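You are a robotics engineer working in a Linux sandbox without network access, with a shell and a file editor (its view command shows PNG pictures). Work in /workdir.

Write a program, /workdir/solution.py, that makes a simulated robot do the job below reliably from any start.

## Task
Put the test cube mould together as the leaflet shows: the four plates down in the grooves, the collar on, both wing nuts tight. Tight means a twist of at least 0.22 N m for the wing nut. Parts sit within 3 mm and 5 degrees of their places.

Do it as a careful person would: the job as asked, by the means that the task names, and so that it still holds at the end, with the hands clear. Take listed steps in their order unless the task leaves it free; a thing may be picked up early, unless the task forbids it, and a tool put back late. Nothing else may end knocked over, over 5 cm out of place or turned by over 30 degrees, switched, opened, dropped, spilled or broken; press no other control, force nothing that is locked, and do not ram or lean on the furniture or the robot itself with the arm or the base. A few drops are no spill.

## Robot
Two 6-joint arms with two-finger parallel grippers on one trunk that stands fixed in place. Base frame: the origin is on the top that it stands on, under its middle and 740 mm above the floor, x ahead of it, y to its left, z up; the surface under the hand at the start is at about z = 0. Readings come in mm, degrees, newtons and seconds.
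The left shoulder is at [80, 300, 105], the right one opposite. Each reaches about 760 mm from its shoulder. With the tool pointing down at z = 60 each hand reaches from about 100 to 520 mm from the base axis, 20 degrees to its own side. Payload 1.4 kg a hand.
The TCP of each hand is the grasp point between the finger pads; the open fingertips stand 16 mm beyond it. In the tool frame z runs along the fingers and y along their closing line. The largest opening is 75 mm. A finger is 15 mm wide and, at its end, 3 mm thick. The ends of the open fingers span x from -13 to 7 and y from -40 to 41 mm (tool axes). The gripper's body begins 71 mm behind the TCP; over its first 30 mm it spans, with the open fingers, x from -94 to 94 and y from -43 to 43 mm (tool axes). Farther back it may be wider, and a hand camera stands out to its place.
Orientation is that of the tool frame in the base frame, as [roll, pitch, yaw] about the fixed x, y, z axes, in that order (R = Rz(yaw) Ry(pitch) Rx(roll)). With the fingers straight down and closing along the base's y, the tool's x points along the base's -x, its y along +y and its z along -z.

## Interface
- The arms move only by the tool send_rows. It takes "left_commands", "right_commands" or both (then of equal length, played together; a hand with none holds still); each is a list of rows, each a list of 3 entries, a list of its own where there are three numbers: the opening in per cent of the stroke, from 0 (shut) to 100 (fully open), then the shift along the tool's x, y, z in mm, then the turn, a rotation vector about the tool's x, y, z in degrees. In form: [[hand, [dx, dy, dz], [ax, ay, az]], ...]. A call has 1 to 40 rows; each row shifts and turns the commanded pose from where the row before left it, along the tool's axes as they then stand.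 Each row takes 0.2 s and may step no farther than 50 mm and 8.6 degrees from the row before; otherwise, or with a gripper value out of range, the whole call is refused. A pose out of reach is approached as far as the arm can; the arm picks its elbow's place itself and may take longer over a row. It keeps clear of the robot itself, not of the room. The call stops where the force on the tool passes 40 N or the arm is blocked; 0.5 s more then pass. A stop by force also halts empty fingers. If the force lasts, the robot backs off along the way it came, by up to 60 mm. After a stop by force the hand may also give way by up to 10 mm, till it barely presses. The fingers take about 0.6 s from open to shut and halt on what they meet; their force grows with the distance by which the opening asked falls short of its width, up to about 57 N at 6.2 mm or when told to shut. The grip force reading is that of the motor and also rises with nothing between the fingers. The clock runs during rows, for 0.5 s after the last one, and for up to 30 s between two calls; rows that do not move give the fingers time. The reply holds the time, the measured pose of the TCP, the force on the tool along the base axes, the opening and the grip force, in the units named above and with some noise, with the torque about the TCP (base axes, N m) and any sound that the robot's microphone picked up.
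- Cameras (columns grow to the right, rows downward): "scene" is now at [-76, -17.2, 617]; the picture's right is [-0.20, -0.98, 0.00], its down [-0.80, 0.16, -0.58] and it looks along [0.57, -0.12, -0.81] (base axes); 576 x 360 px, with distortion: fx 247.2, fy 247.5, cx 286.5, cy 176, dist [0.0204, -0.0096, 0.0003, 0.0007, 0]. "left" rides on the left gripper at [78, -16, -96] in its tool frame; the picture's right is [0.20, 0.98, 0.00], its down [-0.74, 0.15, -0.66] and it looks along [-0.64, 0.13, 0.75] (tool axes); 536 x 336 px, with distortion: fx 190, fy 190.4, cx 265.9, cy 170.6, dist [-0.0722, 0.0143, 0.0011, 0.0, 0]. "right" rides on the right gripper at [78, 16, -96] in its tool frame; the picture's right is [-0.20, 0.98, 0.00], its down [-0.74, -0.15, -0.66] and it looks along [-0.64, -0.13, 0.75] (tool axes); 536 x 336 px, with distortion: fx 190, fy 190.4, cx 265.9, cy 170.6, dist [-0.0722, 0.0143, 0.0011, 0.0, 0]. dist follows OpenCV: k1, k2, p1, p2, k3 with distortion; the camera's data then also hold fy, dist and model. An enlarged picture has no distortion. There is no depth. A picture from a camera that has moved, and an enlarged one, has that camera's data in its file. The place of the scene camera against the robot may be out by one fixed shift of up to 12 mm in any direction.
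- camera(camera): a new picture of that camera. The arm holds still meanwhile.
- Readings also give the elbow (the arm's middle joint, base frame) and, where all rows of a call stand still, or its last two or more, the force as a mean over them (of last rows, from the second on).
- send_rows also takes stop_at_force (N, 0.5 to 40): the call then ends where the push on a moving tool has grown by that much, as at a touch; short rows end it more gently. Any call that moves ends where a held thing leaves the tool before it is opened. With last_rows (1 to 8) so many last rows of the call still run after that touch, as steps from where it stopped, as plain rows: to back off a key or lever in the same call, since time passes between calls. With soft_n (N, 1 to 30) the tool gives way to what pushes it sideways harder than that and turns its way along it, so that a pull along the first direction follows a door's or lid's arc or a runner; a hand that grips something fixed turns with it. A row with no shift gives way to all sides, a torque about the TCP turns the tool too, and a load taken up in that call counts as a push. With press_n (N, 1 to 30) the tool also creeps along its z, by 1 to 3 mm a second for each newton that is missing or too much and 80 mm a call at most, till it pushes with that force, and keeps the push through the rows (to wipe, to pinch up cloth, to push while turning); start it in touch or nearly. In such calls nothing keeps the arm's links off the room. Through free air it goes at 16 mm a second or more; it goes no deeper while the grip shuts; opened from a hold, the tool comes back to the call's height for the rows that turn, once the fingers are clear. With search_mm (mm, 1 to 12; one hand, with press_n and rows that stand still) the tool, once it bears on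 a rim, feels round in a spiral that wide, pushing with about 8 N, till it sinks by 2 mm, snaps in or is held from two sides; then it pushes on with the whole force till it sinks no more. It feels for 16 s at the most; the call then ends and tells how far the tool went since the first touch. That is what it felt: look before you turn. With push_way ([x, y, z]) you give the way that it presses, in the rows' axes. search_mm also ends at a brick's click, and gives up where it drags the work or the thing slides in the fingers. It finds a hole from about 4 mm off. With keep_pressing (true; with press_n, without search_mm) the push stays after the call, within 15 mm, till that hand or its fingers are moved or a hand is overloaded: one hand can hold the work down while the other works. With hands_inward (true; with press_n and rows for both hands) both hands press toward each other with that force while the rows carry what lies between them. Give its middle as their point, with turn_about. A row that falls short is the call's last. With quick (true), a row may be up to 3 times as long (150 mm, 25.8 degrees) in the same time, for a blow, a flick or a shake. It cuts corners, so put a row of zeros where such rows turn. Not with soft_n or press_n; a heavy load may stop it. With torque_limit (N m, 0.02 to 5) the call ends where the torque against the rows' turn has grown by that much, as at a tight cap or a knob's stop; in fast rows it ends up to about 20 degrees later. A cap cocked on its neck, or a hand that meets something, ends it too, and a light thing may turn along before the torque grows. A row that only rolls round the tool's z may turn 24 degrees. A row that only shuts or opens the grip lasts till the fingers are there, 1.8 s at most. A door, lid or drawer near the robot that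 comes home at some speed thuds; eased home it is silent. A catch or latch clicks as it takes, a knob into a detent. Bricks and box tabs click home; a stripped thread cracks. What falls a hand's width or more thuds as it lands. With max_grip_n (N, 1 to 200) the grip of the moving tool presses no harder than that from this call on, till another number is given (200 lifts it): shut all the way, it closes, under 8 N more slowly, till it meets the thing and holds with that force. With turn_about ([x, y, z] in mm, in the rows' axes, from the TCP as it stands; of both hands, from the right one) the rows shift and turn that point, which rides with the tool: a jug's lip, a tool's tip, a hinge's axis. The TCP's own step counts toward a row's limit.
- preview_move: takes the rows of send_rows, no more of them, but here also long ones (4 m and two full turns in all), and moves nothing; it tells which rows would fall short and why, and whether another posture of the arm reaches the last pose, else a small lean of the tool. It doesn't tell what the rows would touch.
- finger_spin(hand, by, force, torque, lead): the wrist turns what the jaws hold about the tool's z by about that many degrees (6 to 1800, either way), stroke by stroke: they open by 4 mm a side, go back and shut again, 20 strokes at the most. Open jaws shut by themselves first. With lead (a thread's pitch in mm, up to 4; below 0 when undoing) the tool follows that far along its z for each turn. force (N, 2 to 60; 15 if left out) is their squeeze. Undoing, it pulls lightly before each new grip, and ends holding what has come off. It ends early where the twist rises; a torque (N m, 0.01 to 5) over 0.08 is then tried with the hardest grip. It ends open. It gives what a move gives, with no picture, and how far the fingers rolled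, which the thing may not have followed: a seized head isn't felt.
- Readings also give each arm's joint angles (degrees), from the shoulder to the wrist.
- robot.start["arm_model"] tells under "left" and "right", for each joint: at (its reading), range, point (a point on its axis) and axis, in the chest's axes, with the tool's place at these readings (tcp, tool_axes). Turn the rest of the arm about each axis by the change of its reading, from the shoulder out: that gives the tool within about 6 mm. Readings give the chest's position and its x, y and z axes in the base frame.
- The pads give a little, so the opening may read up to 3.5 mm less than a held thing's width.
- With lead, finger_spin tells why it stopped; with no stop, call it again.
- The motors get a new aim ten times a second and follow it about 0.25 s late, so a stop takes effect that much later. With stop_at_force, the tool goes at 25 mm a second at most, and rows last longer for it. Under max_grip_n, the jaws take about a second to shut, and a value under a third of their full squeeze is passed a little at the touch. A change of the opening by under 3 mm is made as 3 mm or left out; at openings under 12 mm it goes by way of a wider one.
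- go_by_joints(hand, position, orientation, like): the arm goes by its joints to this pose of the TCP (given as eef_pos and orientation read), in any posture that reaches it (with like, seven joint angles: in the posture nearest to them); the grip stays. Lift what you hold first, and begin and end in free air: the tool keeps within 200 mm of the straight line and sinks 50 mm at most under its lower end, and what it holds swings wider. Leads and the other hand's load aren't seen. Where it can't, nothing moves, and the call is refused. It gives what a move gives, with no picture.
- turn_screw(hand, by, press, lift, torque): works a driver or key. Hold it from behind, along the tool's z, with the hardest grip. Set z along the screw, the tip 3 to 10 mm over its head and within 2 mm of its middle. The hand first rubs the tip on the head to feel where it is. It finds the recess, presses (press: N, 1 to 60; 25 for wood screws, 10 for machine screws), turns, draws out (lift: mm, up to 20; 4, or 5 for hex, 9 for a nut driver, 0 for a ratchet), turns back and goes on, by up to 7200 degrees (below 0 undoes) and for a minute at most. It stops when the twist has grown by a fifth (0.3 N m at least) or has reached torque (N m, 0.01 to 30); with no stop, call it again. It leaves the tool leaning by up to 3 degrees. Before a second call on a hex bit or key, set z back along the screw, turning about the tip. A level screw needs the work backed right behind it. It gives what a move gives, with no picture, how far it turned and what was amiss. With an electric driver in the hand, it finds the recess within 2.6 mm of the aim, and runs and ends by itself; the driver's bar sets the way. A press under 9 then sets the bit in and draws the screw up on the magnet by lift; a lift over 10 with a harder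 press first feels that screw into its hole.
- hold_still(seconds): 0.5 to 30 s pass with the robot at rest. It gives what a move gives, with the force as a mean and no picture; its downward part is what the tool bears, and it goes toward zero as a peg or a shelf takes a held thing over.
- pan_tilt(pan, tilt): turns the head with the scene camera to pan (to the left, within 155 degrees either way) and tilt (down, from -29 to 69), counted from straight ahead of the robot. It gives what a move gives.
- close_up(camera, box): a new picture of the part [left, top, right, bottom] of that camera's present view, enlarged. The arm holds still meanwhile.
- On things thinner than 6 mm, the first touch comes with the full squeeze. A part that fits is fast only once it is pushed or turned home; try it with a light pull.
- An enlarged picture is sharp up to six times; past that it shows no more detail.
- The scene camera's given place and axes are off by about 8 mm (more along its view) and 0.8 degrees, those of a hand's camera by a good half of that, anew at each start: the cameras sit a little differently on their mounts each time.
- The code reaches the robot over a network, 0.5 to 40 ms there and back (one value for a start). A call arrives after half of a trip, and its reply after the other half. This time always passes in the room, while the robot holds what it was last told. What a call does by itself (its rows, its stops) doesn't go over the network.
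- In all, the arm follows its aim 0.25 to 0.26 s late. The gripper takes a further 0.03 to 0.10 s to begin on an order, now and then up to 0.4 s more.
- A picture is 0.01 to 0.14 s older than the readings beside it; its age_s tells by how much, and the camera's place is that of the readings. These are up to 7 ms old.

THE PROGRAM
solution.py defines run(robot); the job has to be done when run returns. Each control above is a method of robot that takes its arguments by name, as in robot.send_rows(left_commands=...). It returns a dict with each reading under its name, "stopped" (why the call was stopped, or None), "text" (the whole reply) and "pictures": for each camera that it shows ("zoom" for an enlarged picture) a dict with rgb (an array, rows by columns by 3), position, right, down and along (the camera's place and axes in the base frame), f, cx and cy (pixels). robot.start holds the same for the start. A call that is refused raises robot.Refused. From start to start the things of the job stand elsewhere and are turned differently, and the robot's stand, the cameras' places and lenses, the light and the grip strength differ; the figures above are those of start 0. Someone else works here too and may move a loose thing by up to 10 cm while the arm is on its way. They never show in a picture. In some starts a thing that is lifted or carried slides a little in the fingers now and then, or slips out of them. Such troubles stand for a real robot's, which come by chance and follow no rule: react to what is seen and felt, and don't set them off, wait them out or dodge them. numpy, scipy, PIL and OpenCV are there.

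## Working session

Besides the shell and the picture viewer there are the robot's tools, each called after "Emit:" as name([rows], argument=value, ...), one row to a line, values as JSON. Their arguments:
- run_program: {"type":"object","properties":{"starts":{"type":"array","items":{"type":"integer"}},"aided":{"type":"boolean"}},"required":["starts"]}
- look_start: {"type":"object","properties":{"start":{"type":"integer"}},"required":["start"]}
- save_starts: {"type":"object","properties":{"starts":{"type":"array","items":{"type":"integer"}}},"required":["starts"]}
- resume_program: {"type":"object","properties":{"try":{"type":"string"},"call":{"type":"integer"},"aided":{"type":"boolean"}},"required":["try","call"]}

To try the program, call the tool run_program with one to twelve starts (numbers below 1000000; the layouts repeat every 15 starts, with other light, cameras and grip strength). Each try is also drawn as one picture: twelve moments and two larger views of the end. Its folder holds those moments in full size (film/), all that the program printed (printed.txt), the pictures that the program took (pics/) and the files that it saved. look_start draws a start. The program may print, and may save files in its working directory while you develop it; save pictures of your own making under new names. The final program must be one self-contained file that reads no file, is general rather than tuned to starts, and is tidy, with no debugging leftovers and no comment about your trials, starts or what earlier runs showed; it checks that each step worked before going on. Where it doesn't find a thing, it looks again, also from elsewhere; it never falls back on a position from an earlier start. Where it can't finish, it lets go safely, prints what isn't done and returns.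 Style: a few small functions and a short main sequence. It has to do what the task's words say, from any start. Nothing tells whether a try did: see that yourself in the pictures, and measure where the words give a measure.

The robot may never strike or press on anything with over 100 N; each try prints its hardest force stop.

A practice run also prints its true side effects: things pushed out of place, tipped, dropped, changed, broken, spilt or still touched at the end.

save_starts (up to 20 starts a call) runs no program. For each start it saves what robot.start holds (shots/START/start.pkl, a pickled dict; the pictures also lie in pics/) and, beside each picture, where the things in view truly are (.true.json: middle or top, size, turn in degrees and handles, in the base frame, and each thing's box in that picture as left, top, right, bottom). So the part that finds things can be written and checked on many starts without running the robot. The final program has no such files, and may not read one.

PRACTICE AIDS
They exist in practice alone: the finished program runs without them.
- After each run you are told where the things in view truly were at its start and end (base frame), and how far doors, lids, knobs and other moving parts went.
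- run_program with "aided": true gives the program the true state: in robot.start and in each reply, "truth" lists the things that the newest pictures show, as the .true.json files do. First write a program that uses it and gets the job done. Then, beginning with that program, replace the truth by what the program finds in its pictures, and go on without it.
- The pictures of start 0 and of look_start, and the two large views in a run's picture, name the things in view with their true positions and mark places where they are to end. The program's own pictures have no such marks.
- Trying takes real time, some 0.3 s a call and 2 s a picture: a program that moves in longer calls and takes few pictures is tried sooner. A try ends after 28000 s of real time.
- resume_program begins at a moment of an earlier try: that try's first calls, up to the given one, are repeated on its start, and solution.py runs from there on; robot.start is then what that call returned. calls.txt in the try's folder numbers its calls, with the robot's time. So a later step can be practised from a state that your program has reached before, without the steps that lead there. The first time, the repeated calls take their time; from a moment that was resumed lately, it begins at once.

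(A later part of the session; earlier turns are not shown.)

```bash
cd /workdir && cat src/p7_bench.py
```

```text
# ---------------------------------------------------------------- the bench: looking and getting about

def lookout(swing, way=1):
    """A high posture in which the hand camera looks straight down."""
    return np.array([swing, -15, 85, 80, 90 - 33 * way, 103 * way], float)


PARKED = lookout(-35)
LOOKOUTS = [lookout(-27), lookout(35), lookout(27, -1), lookout(-85), lookout(-30, -1), lookout(80, -1), lookout(-140), lookout(-90, -1)]


def notches(view, T, others):
    """How much more the top of a side looks notched toward its +y than toward its -y."""
    points = apply(T, [(x + dx, y, 49.8) for x in GROOVES for y in (3, -3) for dx in (-7, 0, 7)])
    pixels = view.project(points)
    shows = (view.frames(pixels) & unhidden(points, view.T[:3, 3], view.own + others)).reshape(4, 6).all(1)
    tones = view.sample(view.tone, pixels[None]).reshape(4, 2, 3, 3)
    contrast = norm(tones[:, :, 1] - tones[:, :, ::2].mean(2), axis=2)
    return (contrast[:, 0] - contrast[:, 1]).clip(-.4, .4)[shows].sum()


def same_way(T, before):
    """The pose of a thing whose ends look alike, turned round if that is more as it was before."""
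    return T if T[:2, 0] @ before[:2, 0] > 0 else T @ HALF_TURN


class Bench:
    """The arms, the things whose places are known, and those that are still to be found."""

    def __init__(self, robot):
        self.robot, self.arms = robot, [Arm(robot, hand) for hand in MIRROR]
        self.things, self.lost = [], [Thing(kind) for kind in KINDS for _ in range(kind.count)]
        self.mould, self.estimate, self.wood = self.lost[0], Estimate(), {}
        self.chance, self.ground = np.random.default_rng(0), None
        self.mishaps = Trouble, robot.Refused, ValueError  # the last is that of a fit or a search with nothing to go on
        self.built = [('metal', POSTS, np.eye(4))]  # the colour, shape and seat of all that stands on the base
        for arm in self.arms:
            self.estimate.reset(arm, np.diag(arm.UNCERTAINTY**2))

    def all(self, kind):
        return [thing for thing in self.things if thing.kind is kind]

    def other(self, arm):
        return self.arms[arm is self.arms[0]]

    def add(self, thing, spread, against=None):
        self.drop(thing)
        self.things.append(thing)
        self.estimate.reset(thing, spread, against)

    def drop(self, thing):
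        self.things, self.lost = ([t for t in group if t is not thing] for group in (self.things, self.lost))

    def lose(self, thing):
        self.drop(thing)
        self.lost.append(thing)
        thing.place = None

    def build_in(self, thing, seat):
        """Counts a part as belonging to the mould from now on."""
        self.drop(thing)
        self.built.append((thing.kind.colour, thing.shape, seat))
        self.mould.shape = joined([(self.mould.shape, np.eye(4)), (thing.shape, seat)])

    def obstacles(self, *without):
        things = [thing for thing in self.things if thing not in without]
        return [b for t in things for b in (leaflet_boxes(t.T) if t.kind is LEAFLET else boxes_of(t.shape, t.T))]

    def gaps(self, arm):
        """A function that gives the clearance of the arm and of what it holds, for postures."""
        obstacles, body = self.obstacles(), arm_boxes(self.other(arm))
        tool_balls = hand_balls(arm.hand, round(arm.width))
        if arm.held:
            tool_balls = np.r_[tool_balls, held_balls(arm.held.shape, arm.hold)]

        def gaps(q):
            found = np.min(clearances(arm, q, tool_balls, obstacles, body), 0)
            if arm.held and arm.held.kind is NUT:  # it is not carried over the open mould
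                return np.minimum(found, distance(apply(arm.tool(q), [TOUCH])[:, 0], box((-82, -25, 0), (82, 25, 2000), self.mould.T)))
            return found

        return gaps

    def travel(self, arm, goal):
        arm.swing(route(arm, goal, self.gaps(arm), self.chance))

    def park(self, arm):
        if np.abs(arm.posture() - PARKED).max() > 12:
            self.travel(arm, PARKED)

    def view(self, arm, points=None, margin=0):
        self.estimate.fade(arm)
        return arm.view(arm.shapes() + self.other(arm).shapes() + [(TRUNK, np.eye(4))], points, margin)

    def coloured(self, *colours):
        """The (shape, pose) pairs of the known things and of the mould's parts that have one of these colours."""
        parts = [(t.kind.colour, t.shape, t.T) for t in self.things] + [(c, shape, self.mould.T @ seat) for c, shape, seat in self.built]
        return [(shape, T) for colour, shape, T in parts if colour in colours]

    def cover(self, arm, but):
        """What may hide a thing, other than the robot."""
        held = [(arm.held.shape, arm.tool() @ arm.hold)] if arm.held and arm.held is not but else []
        return held + [(thing.shape, thing.T) for thing in self.things if thing is not but]

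    def match(self, arm, thing, view, hints=(), least=.3):
        """The fit of a thing in the view; None if it is not there."""
        guesses = [thing.T] + [thing.T @ thing.kind.twin] * (not thing.sure)
        fit = best_fit(view, thing.shape, self.cover(arm, thing), guesses, self.estimate.expect(arm, thing)[1], hints)
        return fit if fit.score > least and fit.surprise < 45 else None

    def learn(self, arm, thing, view, fit):
        thing.T, thing.sure = fit.guess, True
        self.estimate.absorb(arm, thing, fit)
        if thing.kind is SIDE:
            thing.evidence += notches(view, fit.T, self.cover(arm, thing))
            if thing.evidence < 0:
                thing.T, thing.evidence = thing.T @ HALF_TURN, -thing.evidence

    def look(self, arm, thing, hint=None, least=.3):
        """Measures a thing in a close-up. Tells whether it is there."""
        margin = 8 + 3 * np.sqrt(np.diag(self.estimate.expect(arm, thing)[1])[:3].max())
        view = self.view(arm, apply(thing.T if hint is None else hint, thing.shape.points), min(margin, 25))
        fit = self.match(arm, thing, view, [] if hint is None else [hint], least)
        if fit:
            self.learn(arm, thing, view, fit)
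        return bool(fit)

    def check(self, arm, thing):
        """Measures a thing anew, and gives up the move if it is not as it was."""
        before = thing.T
        if not self.look(arm, thing):
            self.estimate.reset(thing, thing.resting(6, 4 + 6 * thing.kind.wobble), thing)
            self.estimate.loosen(arm)
            if not self.look(arm, thing, least=.5):
                self.lose(thing)
                raise Trouble(f'the {thing.kind.name} is not where it was')
        if norm(rotvec(inv(before) @ thing.T)) > 60:
            raise Trouble(f'the {thing.kind.name} stands another way round')

    @staticmethod
    def in_sight(view, shape, T, others=()):
        """The share of a shape's edges that lie in the picture and that neither the robot nor the others hide."""
        facing = shape.visible(apply(inv(T), view.T[:3, 3]))
        return len(seen_edges(view, shape, T, list(others))) / max(len(facing), 1)

    def colours(self, arm, view):
        tone = wood_tone(view)
        self.wood[arm] = self.wood.get(arm, (5, .5, .1)) if tone is None else tone
        return colours(view, self.wood[arm])

    def candidates(self, arm, view, kind, centre, reach):
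        """The poses in which the colours of the view suggest a thing of this kind, the likeliest first."""
        found = kind.pattern.spot(view, self.colours(arm, view)[kind.pattern.colour], centre, reach)
        return [T for _, T in sorted(found, key=lambda f: -f[0]) if self.in_sight(view, kind.shape, T) > .35]

    def is_taken(self, arm, kind, T):
        """Whether a thing at this pose would be one that is known already, or out of all reach."""
        at = apply(T, kind.shape.middle)
        for thing in self.things:
            leeway = 2 * np.sqrt(np.diag(self.estimate.expect(arm, thing)[1])[:2].max())
            if thing.kind is kind and norm(at - thing.middle) < 25 + leeway:
                return True
            if distance(at, *boxes_of(thing.shape, thing.T)) < 3:
                return True
        return norm((at[0] - 60, abs(at[1]) - 300)) > (900 if kind is LEAFLET else 700)

    def examine(self, arm, thing, T):
        """Takes a close look whether a lost thing is at about this pose, and if so counts it among the known ones."""
        before, thing.sure, thing.evidence = thing.T, thing is self.mould, 0
        thing.T = same_way(T, before) if thing.sure else T
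        self.estimate.reset(thing, thing.resting(12, 4 + 3 * thing.kind.wobble))
        view = self.view(arm, apply(T, thing.shape.corners), 25)
        fit = self.match(arm, thing, view)
        convincing = fit and fit.score - fit.surprise * thing.kind.wobble / 400 > (.72 if thing.kind is LEAFLET else .5)
        if not convincing or self.is_taken(arm, thing.kind, fit.T) or self.in_sight(view, thing.shape, fit.T, self.cover(arm, thing)) < .35:
            thing.T = before
            return
        self.add(thing, thing.resting(60, 30))
        self.learn(arm, thing, view, fit)

    def scan(self, arm):
        """Looks from where the arm stands at the big things that are known, then for those that are lost."""
        view = self.view(arm)
        for thing in self.all(BASE) + self.all(COLLAR):
            if self.in_sight(view, thing.shape, thing.T) > .5:
                for T in self.candidates(arm, view, thing.kind, thing.middle, 100)[:1]:
                    self.look(arm, thing, same_way(T, thing.T), .5)
        for kind in (BASE, COLLAR, RACK, SIDE, NUT, LEAFLET):
            if any(thing.kind is kind for thing in self.lost):
                spots = [T for T in self.candidates(arm, view, kind, view.T[:3, 3], 620) if not self.is_taken(arm, kind, T)]
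                for T in spots[:4]:
                    wanted = [thing for thing in self.lost if thing.kind is kind]
                    if wanted and not self.is_taken(arm, kind, T):
                        self.examine(arm, wanted[0], T)

    def survey(self):
        """Gets the arms ready and scans from one lookout after the other till all the things are found."""
        for arm in self.arms:
            arm.swing([np.r_[arm.posture()[0], PARKED[1:4], arm.posture()[4:]], LOOKOUTS[0]])
            if not any(arm.find_fingers() for _ in range(3)):
                raise Trouble(f'the {arm.hand} camera does not make out its fingers')
            arm.grip(0)
        for count, (arm, q) in enumerate((arm, q + turned * np.eye(6)[0]) for turned in (0, 20) for q in LOOKOUTS for arm in self.arms):
            if (self.lost or count < 4) and self.visit(arm, q):
                self.scan(arm)
        self.lost = [thing for thing in self.lost if thing.kind is not LEAFLET]
        if self.lost:
            raise Trouble('not found: ' + ', '.join(thing.kind.name for thing in self.lost))
        rack, = self.all(RACK)
        rack.shape = RACK_BODY
        for plate in (Thing(PLATE, rack.T @ slot) for slot in RACK_SLOTS):
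            self.add(plate, plate.resting(3, 2))
        self.ground = Delaunay([(60, -300), (60, 300)] + [thing.middle[:2] for thing in self.things])

    def is_open(self, arm, postures):
        return np.min(clearances(arm, postures, hand_balls(arm.hand, 0), self.obstacles(), enough=60), 0) > 40

    def visit(self, arm, q):
        """Takes the arm to a lookout, unless that is too near to something."""
        if not self.is_open(arm, q[None])[0]:
            return False
        self.park(self.other(arm))
        self.travel(arm, q)
        return True


# ---------------------------------------------------------------- finding a part that has fallen or been moved

def face(bench, points, away, before):
    """Takes an arm to where its camera has a good view of the points, from another side than before. Gives the arm, or None."""
    centre, options = points.mean(0), []
    for arm in bench.arms:
        postures = bench.chance.uniform(LOW + 7, HIGH - 7, (40000, 6))
        postures[:, 0] = np.degrees(np.arctan2(300 - centre[1] * MIRROR[arm.hand], centre[0] - 60)) + postures[:, 0] / 3
        eyes = arm.eye(q=postures)
        X, ways = apply(inv(eyes), [centre])[:, 0], unit(eyes[:, :3, 3] - centre)
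        good = (np.abs(X - X[:, 2:] * (0, -.4, 0) - (0, 0, away)) < away * np.array((.6, .2, .3))).all(1) & (ways[:, 2] > .7)
        good = np.flatnonzero(good & (arm.slack(postures) > 3))[:200]
        for k in good[bench.is_open(arm, postures[good])] if len(good) else ():
            shows = unhidden(points, eyes[k, :3, 3], bench.cover(arm, None) + [(hand_shape(round(arm.width)), arm.tool(postures[k]))]).mean()
            fresh = min([.5] + [norm(ways[k] - way) for way in before])
            effort = norm(postures[k] - arm.posture()) / 600 + bool(arm.held)
            options.append((2 * shows + 3 * fresh + ways[k, 2] * (1 if before else 3) - effort, arm, postures[k], ways[k]))
    if options:
        _, arm, q, way = max(options, key=lambda option: option[0])
        before.append(way)
        bench.visit(arm, q)
        return arm


def landmark(bench, point):
    """The mould or the rack, whichever is nearer."""
    return min(bench.all(BASE) + bench.all(RACK), key=lambda thing: norm(thing.middle - point))


def anchored_view(bench, arm, anchor, points=None):
    """A view whose pose has just been put right by a look at a known thing, if that is in sight."""
    if bench.in_sight(bench.view(arm), anchor.shape, anchor.T) > .6:
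        bench.estimate.loosen(arm)
        bench.look(arm, anchor, least=.45)
    return bench.view(arm, points)


def likeness(bench, arm, view, kind):
    """How much each pixel looks like a lost part of this kind, from -1 to 1, and where a known thing would look so too."""
    like = 2 * bench.colours(arm, view)[kind.colour] - 1
    taken, dark = view.blind | view.cover(bench.coloured(kind.colour, 'paper'), 3), view.cover([(BASE.shape, bench.mould.T)], 2)
    if kind.colour == 'metal' and (dark & ~taken).any():
        brighter = view.tone[..., 0] - np.percentile(view.tone[dark & ~taken, 0], 35)
        like = np.where(dark, np.minimum(like, (4 * brighter - 1.2).clip(-.3, 1)), like)
    return np.float32(like), taken


def traces(bench, arm, kind, anchor):
    """For each patch in the arm's view that could be a lost part: the points at different heights that it may show."""
    view = anchored_view(bench, arm, anchor)
    like, taken = likeness(bench, arm, view, kind)
    mask = cv2.morphologyEx(np.uint8((like > 0) & ~taken), cv2.MORPH_CLOSE, np.ones((3, 3)))
    _, _, stats, centres = cv2.connectedComponentsWithStats(mask)
    rays = [view.beneath(centre, np.array((12, 5, 12, 25, 45, 65, 88))) for centre in centres[1:]]
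    return [ray for ray, area in zip(rays, stats[1:, 4]) if 1.5 < area * (norm(ray[0] - view.T[:3, 3]) / view.f)**2 / kind.length < 150]


def inspect(bench, thing, centres):
    """Looks from three sides whether a lost part lies at one of the centres, and if so counts it among the known things."""
    radius, testimonies, before, anchor = .55 * thing.kind.length + 10, [], [], landmark(bench, centres[0])
    for _ in range(3):
        arm = face(bench, centres[0] + level(arc(0, 0, radius / 2), 0), 190 + radius, before)
        if not arm:
            return
        view = anchored_view(bench, arm, anchor, (centres[:, None] + level(arc(0, 0, radius + 10), 0)).reshape(-1, 3))
        testimonies.append((Testimony(view, *likeness(bench, arm, view, thing.kind), bench.cover(arm, thing)), inv(anchor.T) @ view.T))
    for testimony, against in testimonies:
        testimony.view.T = anchor.T @ against
    merit, fit = Inquest([testimony for testimony, _ in testimonies], thing.shape, bench.cover(arm, thing), centres).verdict(thing.kind.twin)
    if merit > .37:
        thing.T, thing.sure, thing.evidence = fit.T, thing.kind is not PLATE, 0
        bench.add(thing, spread_of((1.5, 1.5, 1, 1, 1, 2)) * (1 + thing.kind.wobble) / fit.score, anchor)


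def hunt(bench, thing):
    """Looks for a lost thing, first around where it was and then from the nearest lookouts."""
    place, before, tried = thing.middle * (1, 1, 0), [], []
    lookouts = sorted(((arm, q + bench.chance.uniform(-6, 6) * np.eye(6)[0]) for arm in bench.arms for q in LOOKOUTS),
                      key=lambda stop: norm(apply(stop[0].eye(q=stop[1]), (0, -60, 450))[:2] - place[:2]))
    for k in range(9):
        arm = face(bench, place + level(arc(0, 0, 60), 20), 300, before) if k < 3 else bench.visit(*lookouts[k - 3]) and lookouts[k - 3][0]
        if arm and thing is bench.mould:
            bench.scan(arm)
        elif arm:
            found = [centres for centres in traces(bench, arm, thing.kind, landmark(bench, place)) if norm(centres[0] - place) < 170 + 40 * k]
            found = [centres for centres in found if sum(norm(centres[0] - at) < 25 for at in tried) <= k // 3]
            for centres in sorted(found, key=lambda centres: norm(centres[0] - place))[:2]:
                if thing in bench.lost:
                    tried.append(centres[0])
                    inspect(bench, thing, centres)
        if thing not in bench.lost:
            return
    raise Trouble(f'the {thing.kind.name} is not found')
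```

```bash
cd /workdir && sed -n 1,290p src/p8_handling.py
```

```text
# ---------------------------------------------------------------- taking, setting down, handing over, shoving

HOVER = 14  # the room that a hand or a part keeps before it goes down


def posture_costs(arm, tools, opening, obstacles, lift):
    """How awkward it is to have the tool at each of these poses, and lift higher; infinite where it cannot be."""
    low, high = arm.solve(tools), arm.solve(drawn_back(tools, lift))
    slack = np.minimum(arm.slack(low), arm.slack(high))
    costs, good = np.full(len(tools), np.inf), (slack > .5) & (np.abs(tools[:, 2, 1]) < .88)
    if good.any():
        parked = [post(264, 62, links(OTHER[arm.hand], PARKED)[1])]
        found = clearances(arm, np.r_[low[good], high[good]], hand_balls(arm.hand, opening), obstacles, parked, 20)
        floor, things, own = np.reshape(found, (3, 2, -1)).min(1)
        gaps = np.minimum(things, (own + 6) / 2.8)  # the robot's own idea of its body is known only roughly
        costs[good] = np.where((gaps > 0) & (floor > -3), np.maximum(7 - slack[good], 0)**2 / 8 + np.maximum(9 - gaps, 0)**2 / 14, np.inf)
    return costs


def hold_costs(bench, thing, where, lift=None):
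    """The cost of holding the thing at each of these poses, for each arm and grasp."""
    obstacles, lift = bench.obstacles(thing), thing.kind.depth + HOVER if lift is None else lift
    return np.array([g.cost / 2 + posture_costs(arm, where @ g.T, g.opening, obstacles, lift) for arm, g in product(bench.arms, thing.kind.grasps)])


def spots(bench, thing, turns, count):
    """Poses on the bench, clear of all else and well within its top: the thing is tilted as in one of the turns, and faces anywhere."""
    places = bench.chance.uniform(bench.ground.min_bound, bench.ground.max_bound, (20 * count, 2))
    places = level(places[bench.ground.find_simplex(places) >= 0], 0)
    found = poses(places, facing_anywhere(bench.chance, len(places)) * Rotation.from_matrix(bench.chance.choice(turns, len(places))[:, :3, :3]))
    found[:, 2, 3] = np.maximum(-thing.shape.lowest(found), 0)
    points = np.float32(apply(found, thing.shape.sample(60)))
    for obstacle in bench.obstacles(thing) + [post(105, 150, shift(x, y)) for x, y in ((60, -300), (0, 0), (60, 300))]:
        free = distance(points, obstacle).min(1) > 25
        found, points = found[free], points[free]
    return found[:count]


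def settled(thing, T):
    """The pose in which a thing comes to rest on the bench when it is let go at T."""
    T = levelled(T, T[:3, 3])
    if thing.kind is NUT:  # on its side it is apt to tip onto its wings
        T = T @ turn(x=23 * T[2, 1])
    T[2, 3] = max(T[2, 3] - thing.shape.lowest(T), 0)
    return T


def reach(bench, arm, T):
    q = arm.solve(T)
    if arm.slack(q) < -.5:
        raise Trouble(f'the {arm.hand} arm cannot reach that far')
    bench.travel(arm, q)


def take_bearings(bench, arm, thing):
    """Measures a thing anew; where the mould hides much of it, the mould instead."""
    mould, eye = bench.mould, arm.eye()[:3, 3]
    edges = apply(thing.T, thing.shape.points[thing.shape.visible(apply(inv(thing.T), eye))])
    bench.check(arm, thing if thing is mould or unhidden(edges, eye, [(mould.shape, mould.T)]).mean() > .65 else mould)


def approach(bench, arm, thing, hover, ahead, higher):
    """Brings the tool over a thing; hover gives the tool's pose from the thing's.

    On the way it looks from higher up and farther ahead, where the camera sees the near end of a long part.
    """
    T = hover(thing.level)
    views = [raised(arm, pose(share * ahead * unit(T[:3, 0] * (1, 1, 0))) @ T, higher) for share in (1, .6, 0)]
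    gaps = bench.gaps(arm)
    for q in [q for q in views if q is not None and gaps(q[None])[0] > 12][:1]:
        bench.travel(arm, q)
        take_bearings(bench, arm, thing)
    reach(bench, arm, hover(thing.level))
    take_bearings(bench, arm, thing)


def back_off(arm, opening, by):
    arm.grip(opening)
    arm.withdraw(drawn_back(arm.tool(), by))


def touch_down(arm, T, firmness=7):
    """Lowers the tool by small steps from a little over a pose, till it bears on something with so many N. Gives its last aim."""
    unloaded = arm.force[2]
    for aim in (shift(z=height) @ T for height in np.arange(2.5, -9, -1.5)):
        free, lag = arm.line(aim), -arm.miss(aim)[2]
        if not free or lag > 5 or arm.force[2] - unloaded > firmness + 6 * (lag < .7):
            break
    return aim


def roll_level(arm):
    """With the open fingers on the bench around a nut that has rolled: presses its raised wing down till both are level."""
    low, opening = arm.tool(), arm.opening
    for width, height in ((opening, 20), (29, 9.8), (opening, 4)):
        arm.grip(width)
        arm.settle(shift(z=height) @ low, .8, 3)
    touch_down(arm, low)


def take_hold(arm, grasp, T, depth, floor=-99, rolled=False):
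    """Goes down and shuts the fingers on a part at T, on its floor if that is near. Tells whether they have it as they should."""
    goal = T @ grasp.T
    spare = hand_shape(grasp.opening).lowest(goal) - floor
    short = shift(z=max(6 - spare, 0)) @ goal
    arm.settle(drawn_back(goal, depth + 4), 1.2, 3)
    unloaded = arm.force[2]
    caught = arm.line(short, stop_at_force=22) and norm(arm.miss(short)[:3]) < 7
    if caught:
        if arm.force[2] - unloaded < 7:
            arm.settle(short, 1, 2)
            if spare < 6:
                touch_down(arm, shift(z=-spare) @ goal)
        if rolled:
            roll_level(arm)
        arm.grip(0)
        caught = not arm.stopped and -5 < arm.width - grasp.width < 1.5
    if not caught:
        back_off(arm, grasp.opening, depth + HOVER)
    return caught


def take(bench, arm, thing, grasp):
    kind = thing.kind
    thing.tries[arm, grasp] += 1
    arm.grip(grasp.opening)
    approach(bench, arm, thing, lambda T: drawn_back(T @ grasp.T, kind.depth + HOVER), max(kind.length / 2 - 60, 0), 50)
    if not take_hold(arm, grasp, thing.level, kind.depth, thing.shape.lowest(thing.T), kind is NUT and .15 < abs(thing.T[2, 0]) < .5):
        bench.lose(thing)
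        raise Trouble(f'the {kind.name} was not caught')
    bench.drop(thing)
    off = difference(inv(arm.tool()) @ thing.level, inv(grasp.T), TOUCH)
    arm.held, arm.grasp, arm.hold = thing, grasp, nudge(inv(grasp.T), off * (1, 0, 1, 0, 1, 0), TOUCH)


def pick(bench, arm, thing, grasp):
    bench.park(bench.other(arm))
    take(bench, arm, thing, grasp)
    arm.withdraw(drawn_back(arm.tool(), thing.kind.depth + HOVER))
    look_at_held(bench, arm, roll=norm(rotvec(inv(thing.T) @ thing.level)) * (thing.kind is NUT))


def look_at_held(bench, arm, margin=12, roll=0):
    """Measures how the part sits in the fingers, where it may have stayed, slid down or been knocked. Gives the view."""
    kind, loose = arm.held.kind, 1 + arm.held.kind.wobble
    view = bench.view(arm, apply(arm.tool() @ arm.hold, kind.shape.points), margin)
    tool = arm.tool()
    still = spread_of((.5, .3, .5, .3 * loose, .6 * loose, .4 * loose), tool) + spread_of((0, 0, 0, 0, 0, roll), tool @ arm.hold)
    slid = still + spread_of((.8, 0, .8, 0, 2 * loose, 0), tool) + spread_along((drawn_back(tool, 5) - tool)[:3, 3])
    knocked = still + spread_of((4, .4, 4, .4 * loose, 5 * loose, .6 * loose), tool)
    fits = [best_fit(view, kind.shape, bench.cover(arm, arm.held), [tool @ arm.hold], spread) for spread in (still, slid, knocked)]
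    fit = fits[np.argmax([fit.score - doubt(fit.surprise) - odds * loose for fit, odds in zip(fits, (0, .035, .1))])]
    if fit.score < .3:
        raise Trouble(f'the {kind.name} does not show in the fingers')
    arm.hold = inv(tool) @ fit.T
    return view


def release(bench, arm, T, against=None):
    """Lets go of the part, which should then rest at T, lifts the hand off it and looks at it."""
    thing, arm.held = arm.held, None
    thing.T = T
    bench.add(thing, thing.resting(1.5, 1 + thing.kind.wobble), against)
    back_off(arm, arm.grasp.opening, thing.kind.depth + HOVER)
    if T[2, 2] > .9:
        bench.check(arm, thing)
    else:
        bench.lose(thing)


def carrying(arm, T):
    """The tool's poses that bring the held part to one pose or many, or a little over them if the fingers would meet the bench."""
    tools = T @ inv(arm.hold)
    tools[..., 2, 3] += np.clip(-hand_shape(arm.grasp.opening).lowest(tools), 0, 8)
    return tools


def set_down(bench, arm, T):
    bench.park(bench.other(arm))
    reach(bench, arm, shift(z=arm.held.kind.depth + HOVER) @ carrying(arm, T))
    look_at_held(bench, arm)
    arm.settle(shift(z=6) @ carrying(arm, T), 1, 3)
    touch_down(arm, carrying(arm, T), 5)
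    arm.line(shift(z=1) @ arm.tool())
    release(bench, arm, settled(arm.held, T))


def put_away(bench, arm):
    """Sets the held part down at the nearest handy spot, in any way in which it will rest."""
    thing = arm.held
    rests = spots(bench, thing, np.r_[thing.kind.rests, [levelled(thing.T, thing.middle)]], 1500)
    costs = posture_costs(arm, carrying(arm, rests), arm.grasp.opening, bench.obstacles(), thing.kind.depth + HOVER)
    if np.isinf(costs).all():
        raise Trouble(f'no place found to set the {thing.kind.name} down')
    set_down(bench, arm, rests[(costs + norm(rests[:, :2, 3] - arm.tool()[:2, 3], axis=1) / 100).argmin()])


def hand_over(bench, giver, T, grasp):
    """Holds the part out at T, for the other hand to take with this grasp."""
    thing, taker = giver.held, bench.other(giver)
    bench.park(taker)
    reach(bench, giver, T @ inv(giver.hold))
    look_at_held(bench, giver)
    thing.T = giver.tool() @ giver.hold
    bench.add(thing, spread_of((2, 2, 2, 1, 1, 1)))
    try:
        take(bench, taker, thing, grasp)
    finally:
        bench.drop(thing)
        giver.hold = inv(giver.tool()) @ thing.T
    giver.held = None
    giver.grip(giver.grasp.opening)
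    giver.withdraw(giver.tool() @ shift(z=-50))
    look_at_held(bench, taker)


def shoves(bench, thing, count=24000):
    """Ways to slide a part with shut fingers: poses of the tool just behind one of its walls, and shifts in which it meets nothing."""
    chance, fingers = bench.chance, hand_balls('left', 0)
    ways, tilts = facing_anywhere(chance, count).apply((1, 0, 0)), Rotation.from_euler('y', chance.uniform(180, 225, (count, 1)), degrees=True)
    tips = thing.middle + ways * chance.uniform(-1, 1, (count, 1)) * min(thing.kind.length / 2 + 15, 90)
    tools = poses(tips, facing_anywhere(chance, count) * tilts * facing_anywhere(chance, count)) @ pose(-TOUCH)
    tools[:, 2, 3] += thing.shape.lowest(thing.T) + 3 - hand_shape(0).lowest(tools)
    clear, meeting = (np.min([(distance(np.float32(apply(tools, fingers[:, :3]) + ahead * ways[:, None]), solid) - fingers[:, 3]).min(1)
                              for solid in boxes_of(thing.shape, thing.T)], 0) for ahead in (0, 10))
    tools, ways = (a[(clear > 4) & (meeting < 0)] for a in (tools, ways))
    moves, points = ways * chance.uniform(40, 160, (len(ways), 1)), apply(thing.T, thing.shape.sample(40))
    swept = np.float32(points + np.linspace(0, 1, 12)[:, None, None, None] * moves[:, None])
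    free = bench.ground.find_simplex(thing.middle[:2] + moves[:, :2]) >= 0
    for obstacle in bench.obstacles(thing) + FEET + MAST + list(PEDESTALS.values()):
        gap = distance(points, obstacle).min()
        if gap < 170:
            free[free] = distance(swept[:, free], obstacle).min((0, 2)) > min(gap - 1, 8)
    return tools[free], moves[free]


def best_shove(bench, thing, onward):
    """The arm, the tool's pose and the shift that best bring a part to where it can be taken; onward is the cost from each hold on."""
    (tools, moves), obstacles = shoves(bench, thing), bench.obstacles(thing)
    costs = np.array([sum(posture_costs(arm, shifts(share * moves) @ tools, 0, obstacles, 35) for share in (0, .5, 1)) for arm in bench.arms])
    good = np.argsort(costs.min(0))[:200]
    afterwards = (hold_costs(bench, thing, shifts(.7 * moves[good]) @ thing.level) + onward[:, None]).min(0)
    costs = costs[:, good] / 2 + np.minimum(afterwards + norm(moves[good], axis=1) / 60, 2 * SHOVE)
    if np.isinf(costs).all():
        bench.lose(thing)
        raise Trouble(f'no way found to move the {thing.kind.name}')
    hand, k = np.unravel_index(costs.argmin(), costs.shape)
    return bench.arms[hand], tools[good[k]], moves[good[k]]


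def shove(bench, thing, onward):
    """Slides a part that cannot be taken where it lies, with the fingertips just over the bench."""
    arm, start, move = best_shove(bench, thing, onward)
    behind = inv(thing.level) @ start
    bench.park(bench.other(arm))
    arm.grip(0)
    approach(bench, arm, thing, lambda T: shift(z=35) @ T @ behind, 0, 50)
    start = thing.level @ behind
    arm.settle(shift(z=25) @ start, 1, 3)
    thing.T = pose(.7 * move) @ thing.T
    bench.lose(thing)
    if arm.line(shift(z=4) @ start, stop_at_force=22):
        touch_down(arm, shift(z=-3) @ start)
        arm.line(shift(z=3) @ arm.tool())
        arm.line(pose(move) @ arm.tool(), 3, stop_at_force=25)
    arm.withdraw(shift(z=40) @ arm.tool())


def recover(bench):
    """After a move that went wrong: opens a hand that has lost its part, and lifts the empty hands clear."""
    for arm in bench.arms:
        with suppress(*bench.mishaps):
            if arm.slipped:
                thing, arm.slipped = arm.slipped, None
                thing.T = arm.tool() @ arm.hold
                bench.lose(thing)
                arm.grip(arm.grasp.opening)
            higher = raised(arm, arm.tool(), 70)
            if higher is not None and not arm.held and arm.tool()[2, 3] < 160:
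                bench.travel(arm, higher)


# ---------------------------------------------------------------- putting a part in its place

SWAY = 1.8  # how far a part is swayed to find its way in


class Fitting:
    """How the parts of one kind go onto the mould.
```

```bash
cd /workdir && sed -n 291,545p src/p8_handling.py
```

```text
    Each seat takes a part in so many ways round, and the part first meets the mould entry mm above its seat.
    """

    def __init__(self, kind, seats, ways, entry):
        self.kind, self.seats, self.entry = kind, seats, entry
        self.ways = [turn(z=360 * k / ways) for k in range(ways)]

    def astray(self, x, y, end, z=0):
        """The pose against its seat of a part that is shifted, and turned so far that its ends move by end."""
        return shift(x, y, z) @ turn(z=np.degrees(2 * end / self.kind.length))


def held_against(arm, seat):
    return inv(seat) @ arm.tool() @ arm.hold


def sight(bench, arm, place):
    """Measures the held part and the mould in one picture. Gives the pose in which the place shows there."""
    mould, view = bench.mould, look_at_held(bench, arm, 30)
    spread = bench.estimate.expect(arm, mould)[1] + spread_of((1, 1, 1, .2, .2, .3))
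    fit = best_fit(view, mould.shape, bench.cover(arm, mould), [mould.T], spread)
    if fit.score < .3:
        bench.check(arm, mould)
        return mould.T @ place
    return fit.T @ place


def correct_depth(arm, seat, height):
    """A picture hardly tells how far off a small part is. Corrects that by the height at which it bears on the mould."""
    now = held_against(arm, seat)
    ray, leeway = unit(now[:3, 3] - (inv(seat) @ arm.eye())[:3, 3]), 100 / arm.held.kind.length
    along = (height - now[2, 3]) * ray[2] * leeway**2 / ((ray[2] * leeway)**2 + .6**2)
    if abs(along) < 3 * leeway:
        arm.hold = inv(arm.tool()) @ seat @ pose(along * ray) @ now


def leading_end(grasp):
    """The end of a plate toward which the fingers point. Under load the arm gives way to that side, so that end should go in first."""
    return np.sign(grasp.T[0, 2] - .1 * grasp.T[0, 0])


def seating_costs(arm, grasp, fitting, goals):
    """How hard it is to get a part into each of these places with this hold; a plate has to be tipped toward its leading end."""
    tipped = goals @ shift(z=fitting.entry + 8) @ turn(y=11 * leading_end(grasp)) @ grasp.T
    return grasp.seating + (fitting.kind is PLATE) * (arm.slack(arm.solve(tipped)) < 2) * (2 + 14 * abs(grasp.T[0, 2]))


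def corner_first(arm, fitting, seat):
    """Feeds a plate into its grooves: one corner goes down between the sides and outward into a groove, then the other end follows."""
    # row, pitch, how far out that corner is (at the leading end, at the other), how deep, sway along the sides, sway about the upright
    keys = np.array([(0, 11, 21, 21, -4, 0, 0), (1, 11, 21, 21, 5.5, 0, 0), (6, 11, 25, 25, 5.5, 2.5, 0), (35, 11, 29.5, 31, 5.5, 2.5, 0),
                     (41, 7, 30, 32.5, 4.5, 0, 3), (56, 0, 29.5, 32, 4, 0, 4), (74, 0, 27, 29.5, 4.5, 0, 3), (79, 0, 27, 28, 7.5, 0, 0)])
    rows = np.arange(80)
    steps = np.transpose([np.interp(rows, keys[:, 0], key) for key in keys.T[1:]] + [np.sin(rows * np.pi / 4.5)])
    ways = [[shift(end * out[k], sway * wave, fitting.entry - deep) @ turn(z=yaw * wave) @ turn(y=end * pitch) @ shift(x=-27 * end)
             for pitch, *out, deep, sway, yaw, wave in steps] for k, end in enumerate(leading_end(arm.grasp) * np.array((1, -1)))]
    postures = max(arm.solve(seat @ ways @ inv(arm.hold)), key=lambda q: min(arm.slack(q).min(), 0))
    for q in postures[:2]:
        arm.settle(arm.tool(q), 1, 2)
    arm.follow(postures[2:])


def work_down(arm, fitting, seat, until):
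    """Sways the held part and lowers it, a few mm at a time, till it is that low or sinks no more. Tells whether it is that low."""
    now, before = held_against(arm, seat)[2, 3], np.inf
    while until < now < before - 1:
        ways = [fitting.astray(SWAY * np.sin(6 * a) * np.cos(1.2 * a), SWAY * np.sin(6 * a) * np.sin(1.2 * a), SWAY / 2 * np.sin(4 * a), now - .6 * a)
                for a in np.linspace(0, 2 * np.pi, 37)[1:]]
        arm.follow(arm.solve(seat @ ways @ inv(arm.hold)))
        before, now = now, held_against(arm, seat)[2, 3]
    return now <= until


def push_home(arm, fitting, seat):
    """Takes a part that has found its way in all the way down. Tells whether it got there."""
    now = held_against(arm, seat)
    seat = seat @ shift(*now[:2, 3]) @ turn(z=rotvec(now)[2])
    arm.line(seat @ shift(z=-2) @ inv(arm.hold), 3, stop_at_force=25)
    work_down(arm, fitting, seat, 2)
    return held_against(arm, seat)[2, 3] < 4


def insert(bench, arm, fitting, place):
    """Lowers the held part into its place on the mould, aiming a little elsewhere after each miss, and lets go."""
    mould, up, entered = bench.mould, shift(z=fitting.entry + 7), 0
    arm.held.tries[arm, arm.grasp] += 1
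    bench.park(bench.other(arm))
    approach(bench, arm, mould, lambda T: T @ place @ shift(z=fitting.entry + HOVER) @ inv(arm.hold), 70, 25)
    look_at_held(bench, arm)
    for misses in range(9):
        arm.settle(mould.T @ place @ up @ inv(arm.hold), 1.2, 3)
        seat = sight(bench, arm, place) @ fitting.astray(*bench.chance.normal(size=3) * min(misses / 5, 1.2) * (1, 1, .5))
        if fitting.kind is PLATE:
            corner_first(arm, fitting, seat)
        else:
            arm.settle(seat @ shift(z=fitting.entry + 3.5) @ inv(arm.hold), .8, 2)
        inside = work_down(arm, fitting, seat, fitting.entry - 6) and fitting.entry > 0
        entered += inside
        home = inside and (push_home(arm, fitting, seat) or entered > 1)
        if not home:
            seen = sight(bench, arm, place)
            correct_depth(arm, seen, fitting.entry)
            home = norm(held_against(arm, seen)[:3, 3] * (1, 1, .6)) < 1.5
        if home:
            arm.held.sure = fitting.kind is not PLATE or entered < 2
            return release(bench, arm, mould.T @ place, mould)
        arm.withdraw(shift(z=fitting.entry + 8 - held_against(arm, seat)[2, 3]) @ arm.tool())
        if misses % 3 == 2:
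            bench.check(arm, mould)
    raise Trouble(f'the {fitting.kind.name} does not go in')


# ---------------------------------------------------------------- planning the moves

RELAY, HANDOVER, SHOVE = 8, 12, 55  # what these moves cost


@lru_cache(None)
def meetings(kind):
    """For each hold of arm and grasp on a part, the holds of the other arm that leave it room."""
    left, right = ([(apply(g.T, b[:, :3]), b[:, 3]) for g in kind.grasps for b in [hand_balls(hand, g.opening)]] for hand in MIRROR)
    apart = np.array([[(cdist(a, b) - ra[:, None] - rb).min() > 6 for b, rb in right] for a, ra in left])
    return np.block([[apart & False, apart], [apart.T, apart & False]])


def relay_poses(bench, thing):
    """Poses in which the part could be let go on the bench, and poses in which it could be held out to the other hand."""
    tilts = np.c_[bench.chance.normal(0, 25, 99), bench.chance.uniform(-65, 65, 99)]
    airs = spots(bench, thing, poses(0, Rotation.from_euler('yx', tilts, degrees=True)), 3000)
    airs[:, 2, 3] += bench.chance.uniform(50, 130, len(airs))
    between = norm(np.abs(airs[:, :2, 3]) - (60, -300), axis=1) < 560
    return spots(bench, thing, thing.kind.rests, 350 + 50 * len(thing.kind.rests)), airs[between][:400 * (thing.kind in (SIDE, PLATE))]


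def plan(bench, thing, fitting, places, relays):
    """The next move on a part's best way to one of the places: the cost of that way, the move, and its arguments.

    With relays, the way may lead over the bench or through the other hand.
    """
    holds, goals = list(product(bench.arms, thing.kind.grasps)), bench.mould.level @ places
    rests, airs = relay_poses(bench, thing) if relays else (goals[:0], goals[:0])
    targets, a, b = np.r_[goals, rests, airs], len(goals), len(goals) + len(rests)
    lifts = HOVER + np.where(np.arange(len(targets)) < a, fitting.entry, thing.kind.depth)
    put = hold_costs(bench, thing, targets, lifts)
    again = hold_costs(bench, thing, np.reshape([settled(thing, T) for T in rests], rests.shape)) + RELAY + 8 * (1 - rests[:, 2, 2])
    weariness, after = np.array([thing.weariness(*hold) for hold in holds]), np.full(put.shape, np.inf)
    after[:, :a] = weariness[:, None] + [seating_costs(arm, grasp, fitting, goals) for arm, grasp in holds]
    for _ in range(1 + 3 * relays):
        onward = (put + after).min(1)
        taking = put[:, b:] + onward[:, None] + HANDOVER
        after[:, a:b] = (again + onward[:, None]).min(0)
        if len(airs):
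            after[:, b:] = [taking[others].min(0, initial=np.inf) for others in meetings(thing.kind)]
    for arm in bench.arms:
        if arm.held is thing:
            k = np.argmin([np.abs(grasp.T - inv(arm.hold))[:3].sum(0) @ (20, 20, 20, 1) + 999 * (other is not arm) for other, grasp in holds])
            costs = posture_costs(arm, carrying(arm, targets), arm.grasp.opening, bench.obstacles(), lifts) + after[k]
            j = costs.argmin()
            if costs[j] == np.inf:
                return np.inf, put_away, arm
            if j < b:
                return (costs[j], insert, arm, fitting, places[j]) if j < a else (costs[j], set_down, arm, targets[j])
            return costs[j], hand_over, arm, targets[j], holds[np.where(meetings(thing.kind)[k], taking[:, j - b], np.inf).argmin()][1]
    costs = hold_costs(bench, thing, thing.level[None])[:, 0] + weariness + onward
    arm, grasp = holds[costs.argmin()]
    return (costs.min(), pick, arm, thing, grasp) if costs.min() < SHOVE else (SHOVE, shove, thing, onward)


# ---------------------------------------------------------------- turning a nut

PITCH = 1.25
NUT_START = STUD_TOP - 1.5  # where a nut rests on the end of its stud
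TIGHT = .45  # N m
NUT_LIFT = 24
TURNING_LEANS = (0, -13, 13, -26, -39, -50)
TURNING_GRASPS = grasps(HUB, TURNING_LEANS, 16, 18) + grasps(WING_TIPS, TURNING_LEANS, NUT_SPAN, 18, 1.5)


def screwed(T, angles):
    return np.array([T @ shift(z=-PITCH * angle / 360) @ turn(z=-angle) for angle in angles])


def free_turn(arm, T, grasp, obstacles):
    """How far the arm can screw a nut down from T with this grasp."""
    angles = np.arange(0, 226, 7.5)
    tools = screwed(T, angles) @ grasp.T
    good = posture_costs(arm, tools, grasp.opening, obstacles, NUT_LIFT) < 8
    good &= arm.slack(arm.solve(tools)) > 3.5
    return angles[np.logical_and.accumulate(good)].max(initial=0)


def screw(arm, T, angle, step, press):
    """Screws the gripped nut down from T, aiming so many mm deeper. Tells how far it turned, and whether the twist ended that."""
    start = arm.tool()
    angles = np.linspace(0, angle, int(angle / step) + 2)[1:]
    free = arm.follow(arm.solve(shift(z=-press) @ screwed(T, angles) @ inv(T) @ start), torque_limit=TIGHT)
    return (-rotvec(inv(T) @ arm.tool() @ inv(start) @ T)[2] + 45) % 360 - 45, not free


def on_stud(mould, nut, z):
    """The pose of a nut against the mould: turned as it was seen, but straight on its stud, at height z."""
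    seen = inv(mould.T) @ nut.T
    return shift(np.sign(seen[0, 3]) * STUD_X, 0, z) @ turn(z=np.degrees(np.arctan2(seen[1, 0], seen[0, 0])))


def look_at_nut(bench, arm, nut):
    """Checks that a nut is on its stud, and about as far down as its turns tell."""
    mould = bench.mould
    bench.check(arm, mould)
    nut.T = mould.T @ nut.place
    bench.estimate.reset(nut, spread_of((.4, .4, 1.5, 1, 1, 15)), mould)
    bench.check(arm, nut)
    off = (inv(mould.T @ nut.place) @ nut.T)[:3, 3]
    if norm(off[:2]) > 4:
        nut.place = None
        raise Trouble('the nut is off its stud')
    nut.place = on_stud(mould, nut, min(nut.place[2, 3] + off[2] * (abs(off[2]) > 2.5), NUT_START))


def stroke(bench, nut, most, step):
    """Takes hold of a nut on its stud and turns it as far as one grip goes. Tells how far, and whether the twist ended that.

    Till its thread has taken, it is better held by the hub, and pressed on lightly.
    """
    obstacles, T, loose = bench.obstacles(nut), bench.mould.T @ nut.place, nut.place[2, 3] > NUT_START - .4
    options = [(min(free_turn(arm, T, grasp, obstacles), most), arm, grasp) for arm in bench.arms for grasp in TURNING_GRASPS]
    merits = [angle * (1 - .15 * grasp.cost) * (1 - norm(arm.tool()[:2, 3] - T[:2, 3]) / 2000) / (1 + nut.weariness(arm, grasp) / 3)
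              / (1 + 1.5 * (loose and grasp.width == NUT_SPAN)) for angle, arm, grasp in options]
    angle, arm, grasp = options[np.argmax(merits)]
    if not angle:
        raise Trouble('the nut is out of reach')
    nut.tries[arm, grasp] += 1
    bench.park(bench.other(arm))
    arm.grip(grasp.opening)
    reach(bench, arm, shift(z=NUT_LIFT) @ T @ grasp.T)
    look_at_nut(bench, arm, nut)
    T = bench.mould.T @ nut.place
    angle = min(free_turn(arm, T, grasp, obstacles), most)
    if not angle:
        return 0, False
    if not take_hold(arm, grasp, T, NUT_LIFT - 6):
        raise Trouble('the nut was not caught')
    try:
        turned, stuck = screw(arm, T, angle, step, 1 * loose)
        nut.place = screwed(nut.place, [turned])[0]
        if arm.width < grasp.width - 6:
            raise Trouble('the fingers slid off the nut')
    finally:
        back_off(arm, grasp.opening, NUT_LIFT)
    nut.tries[arm, grasp] -= 1
    return turned, stuck
```

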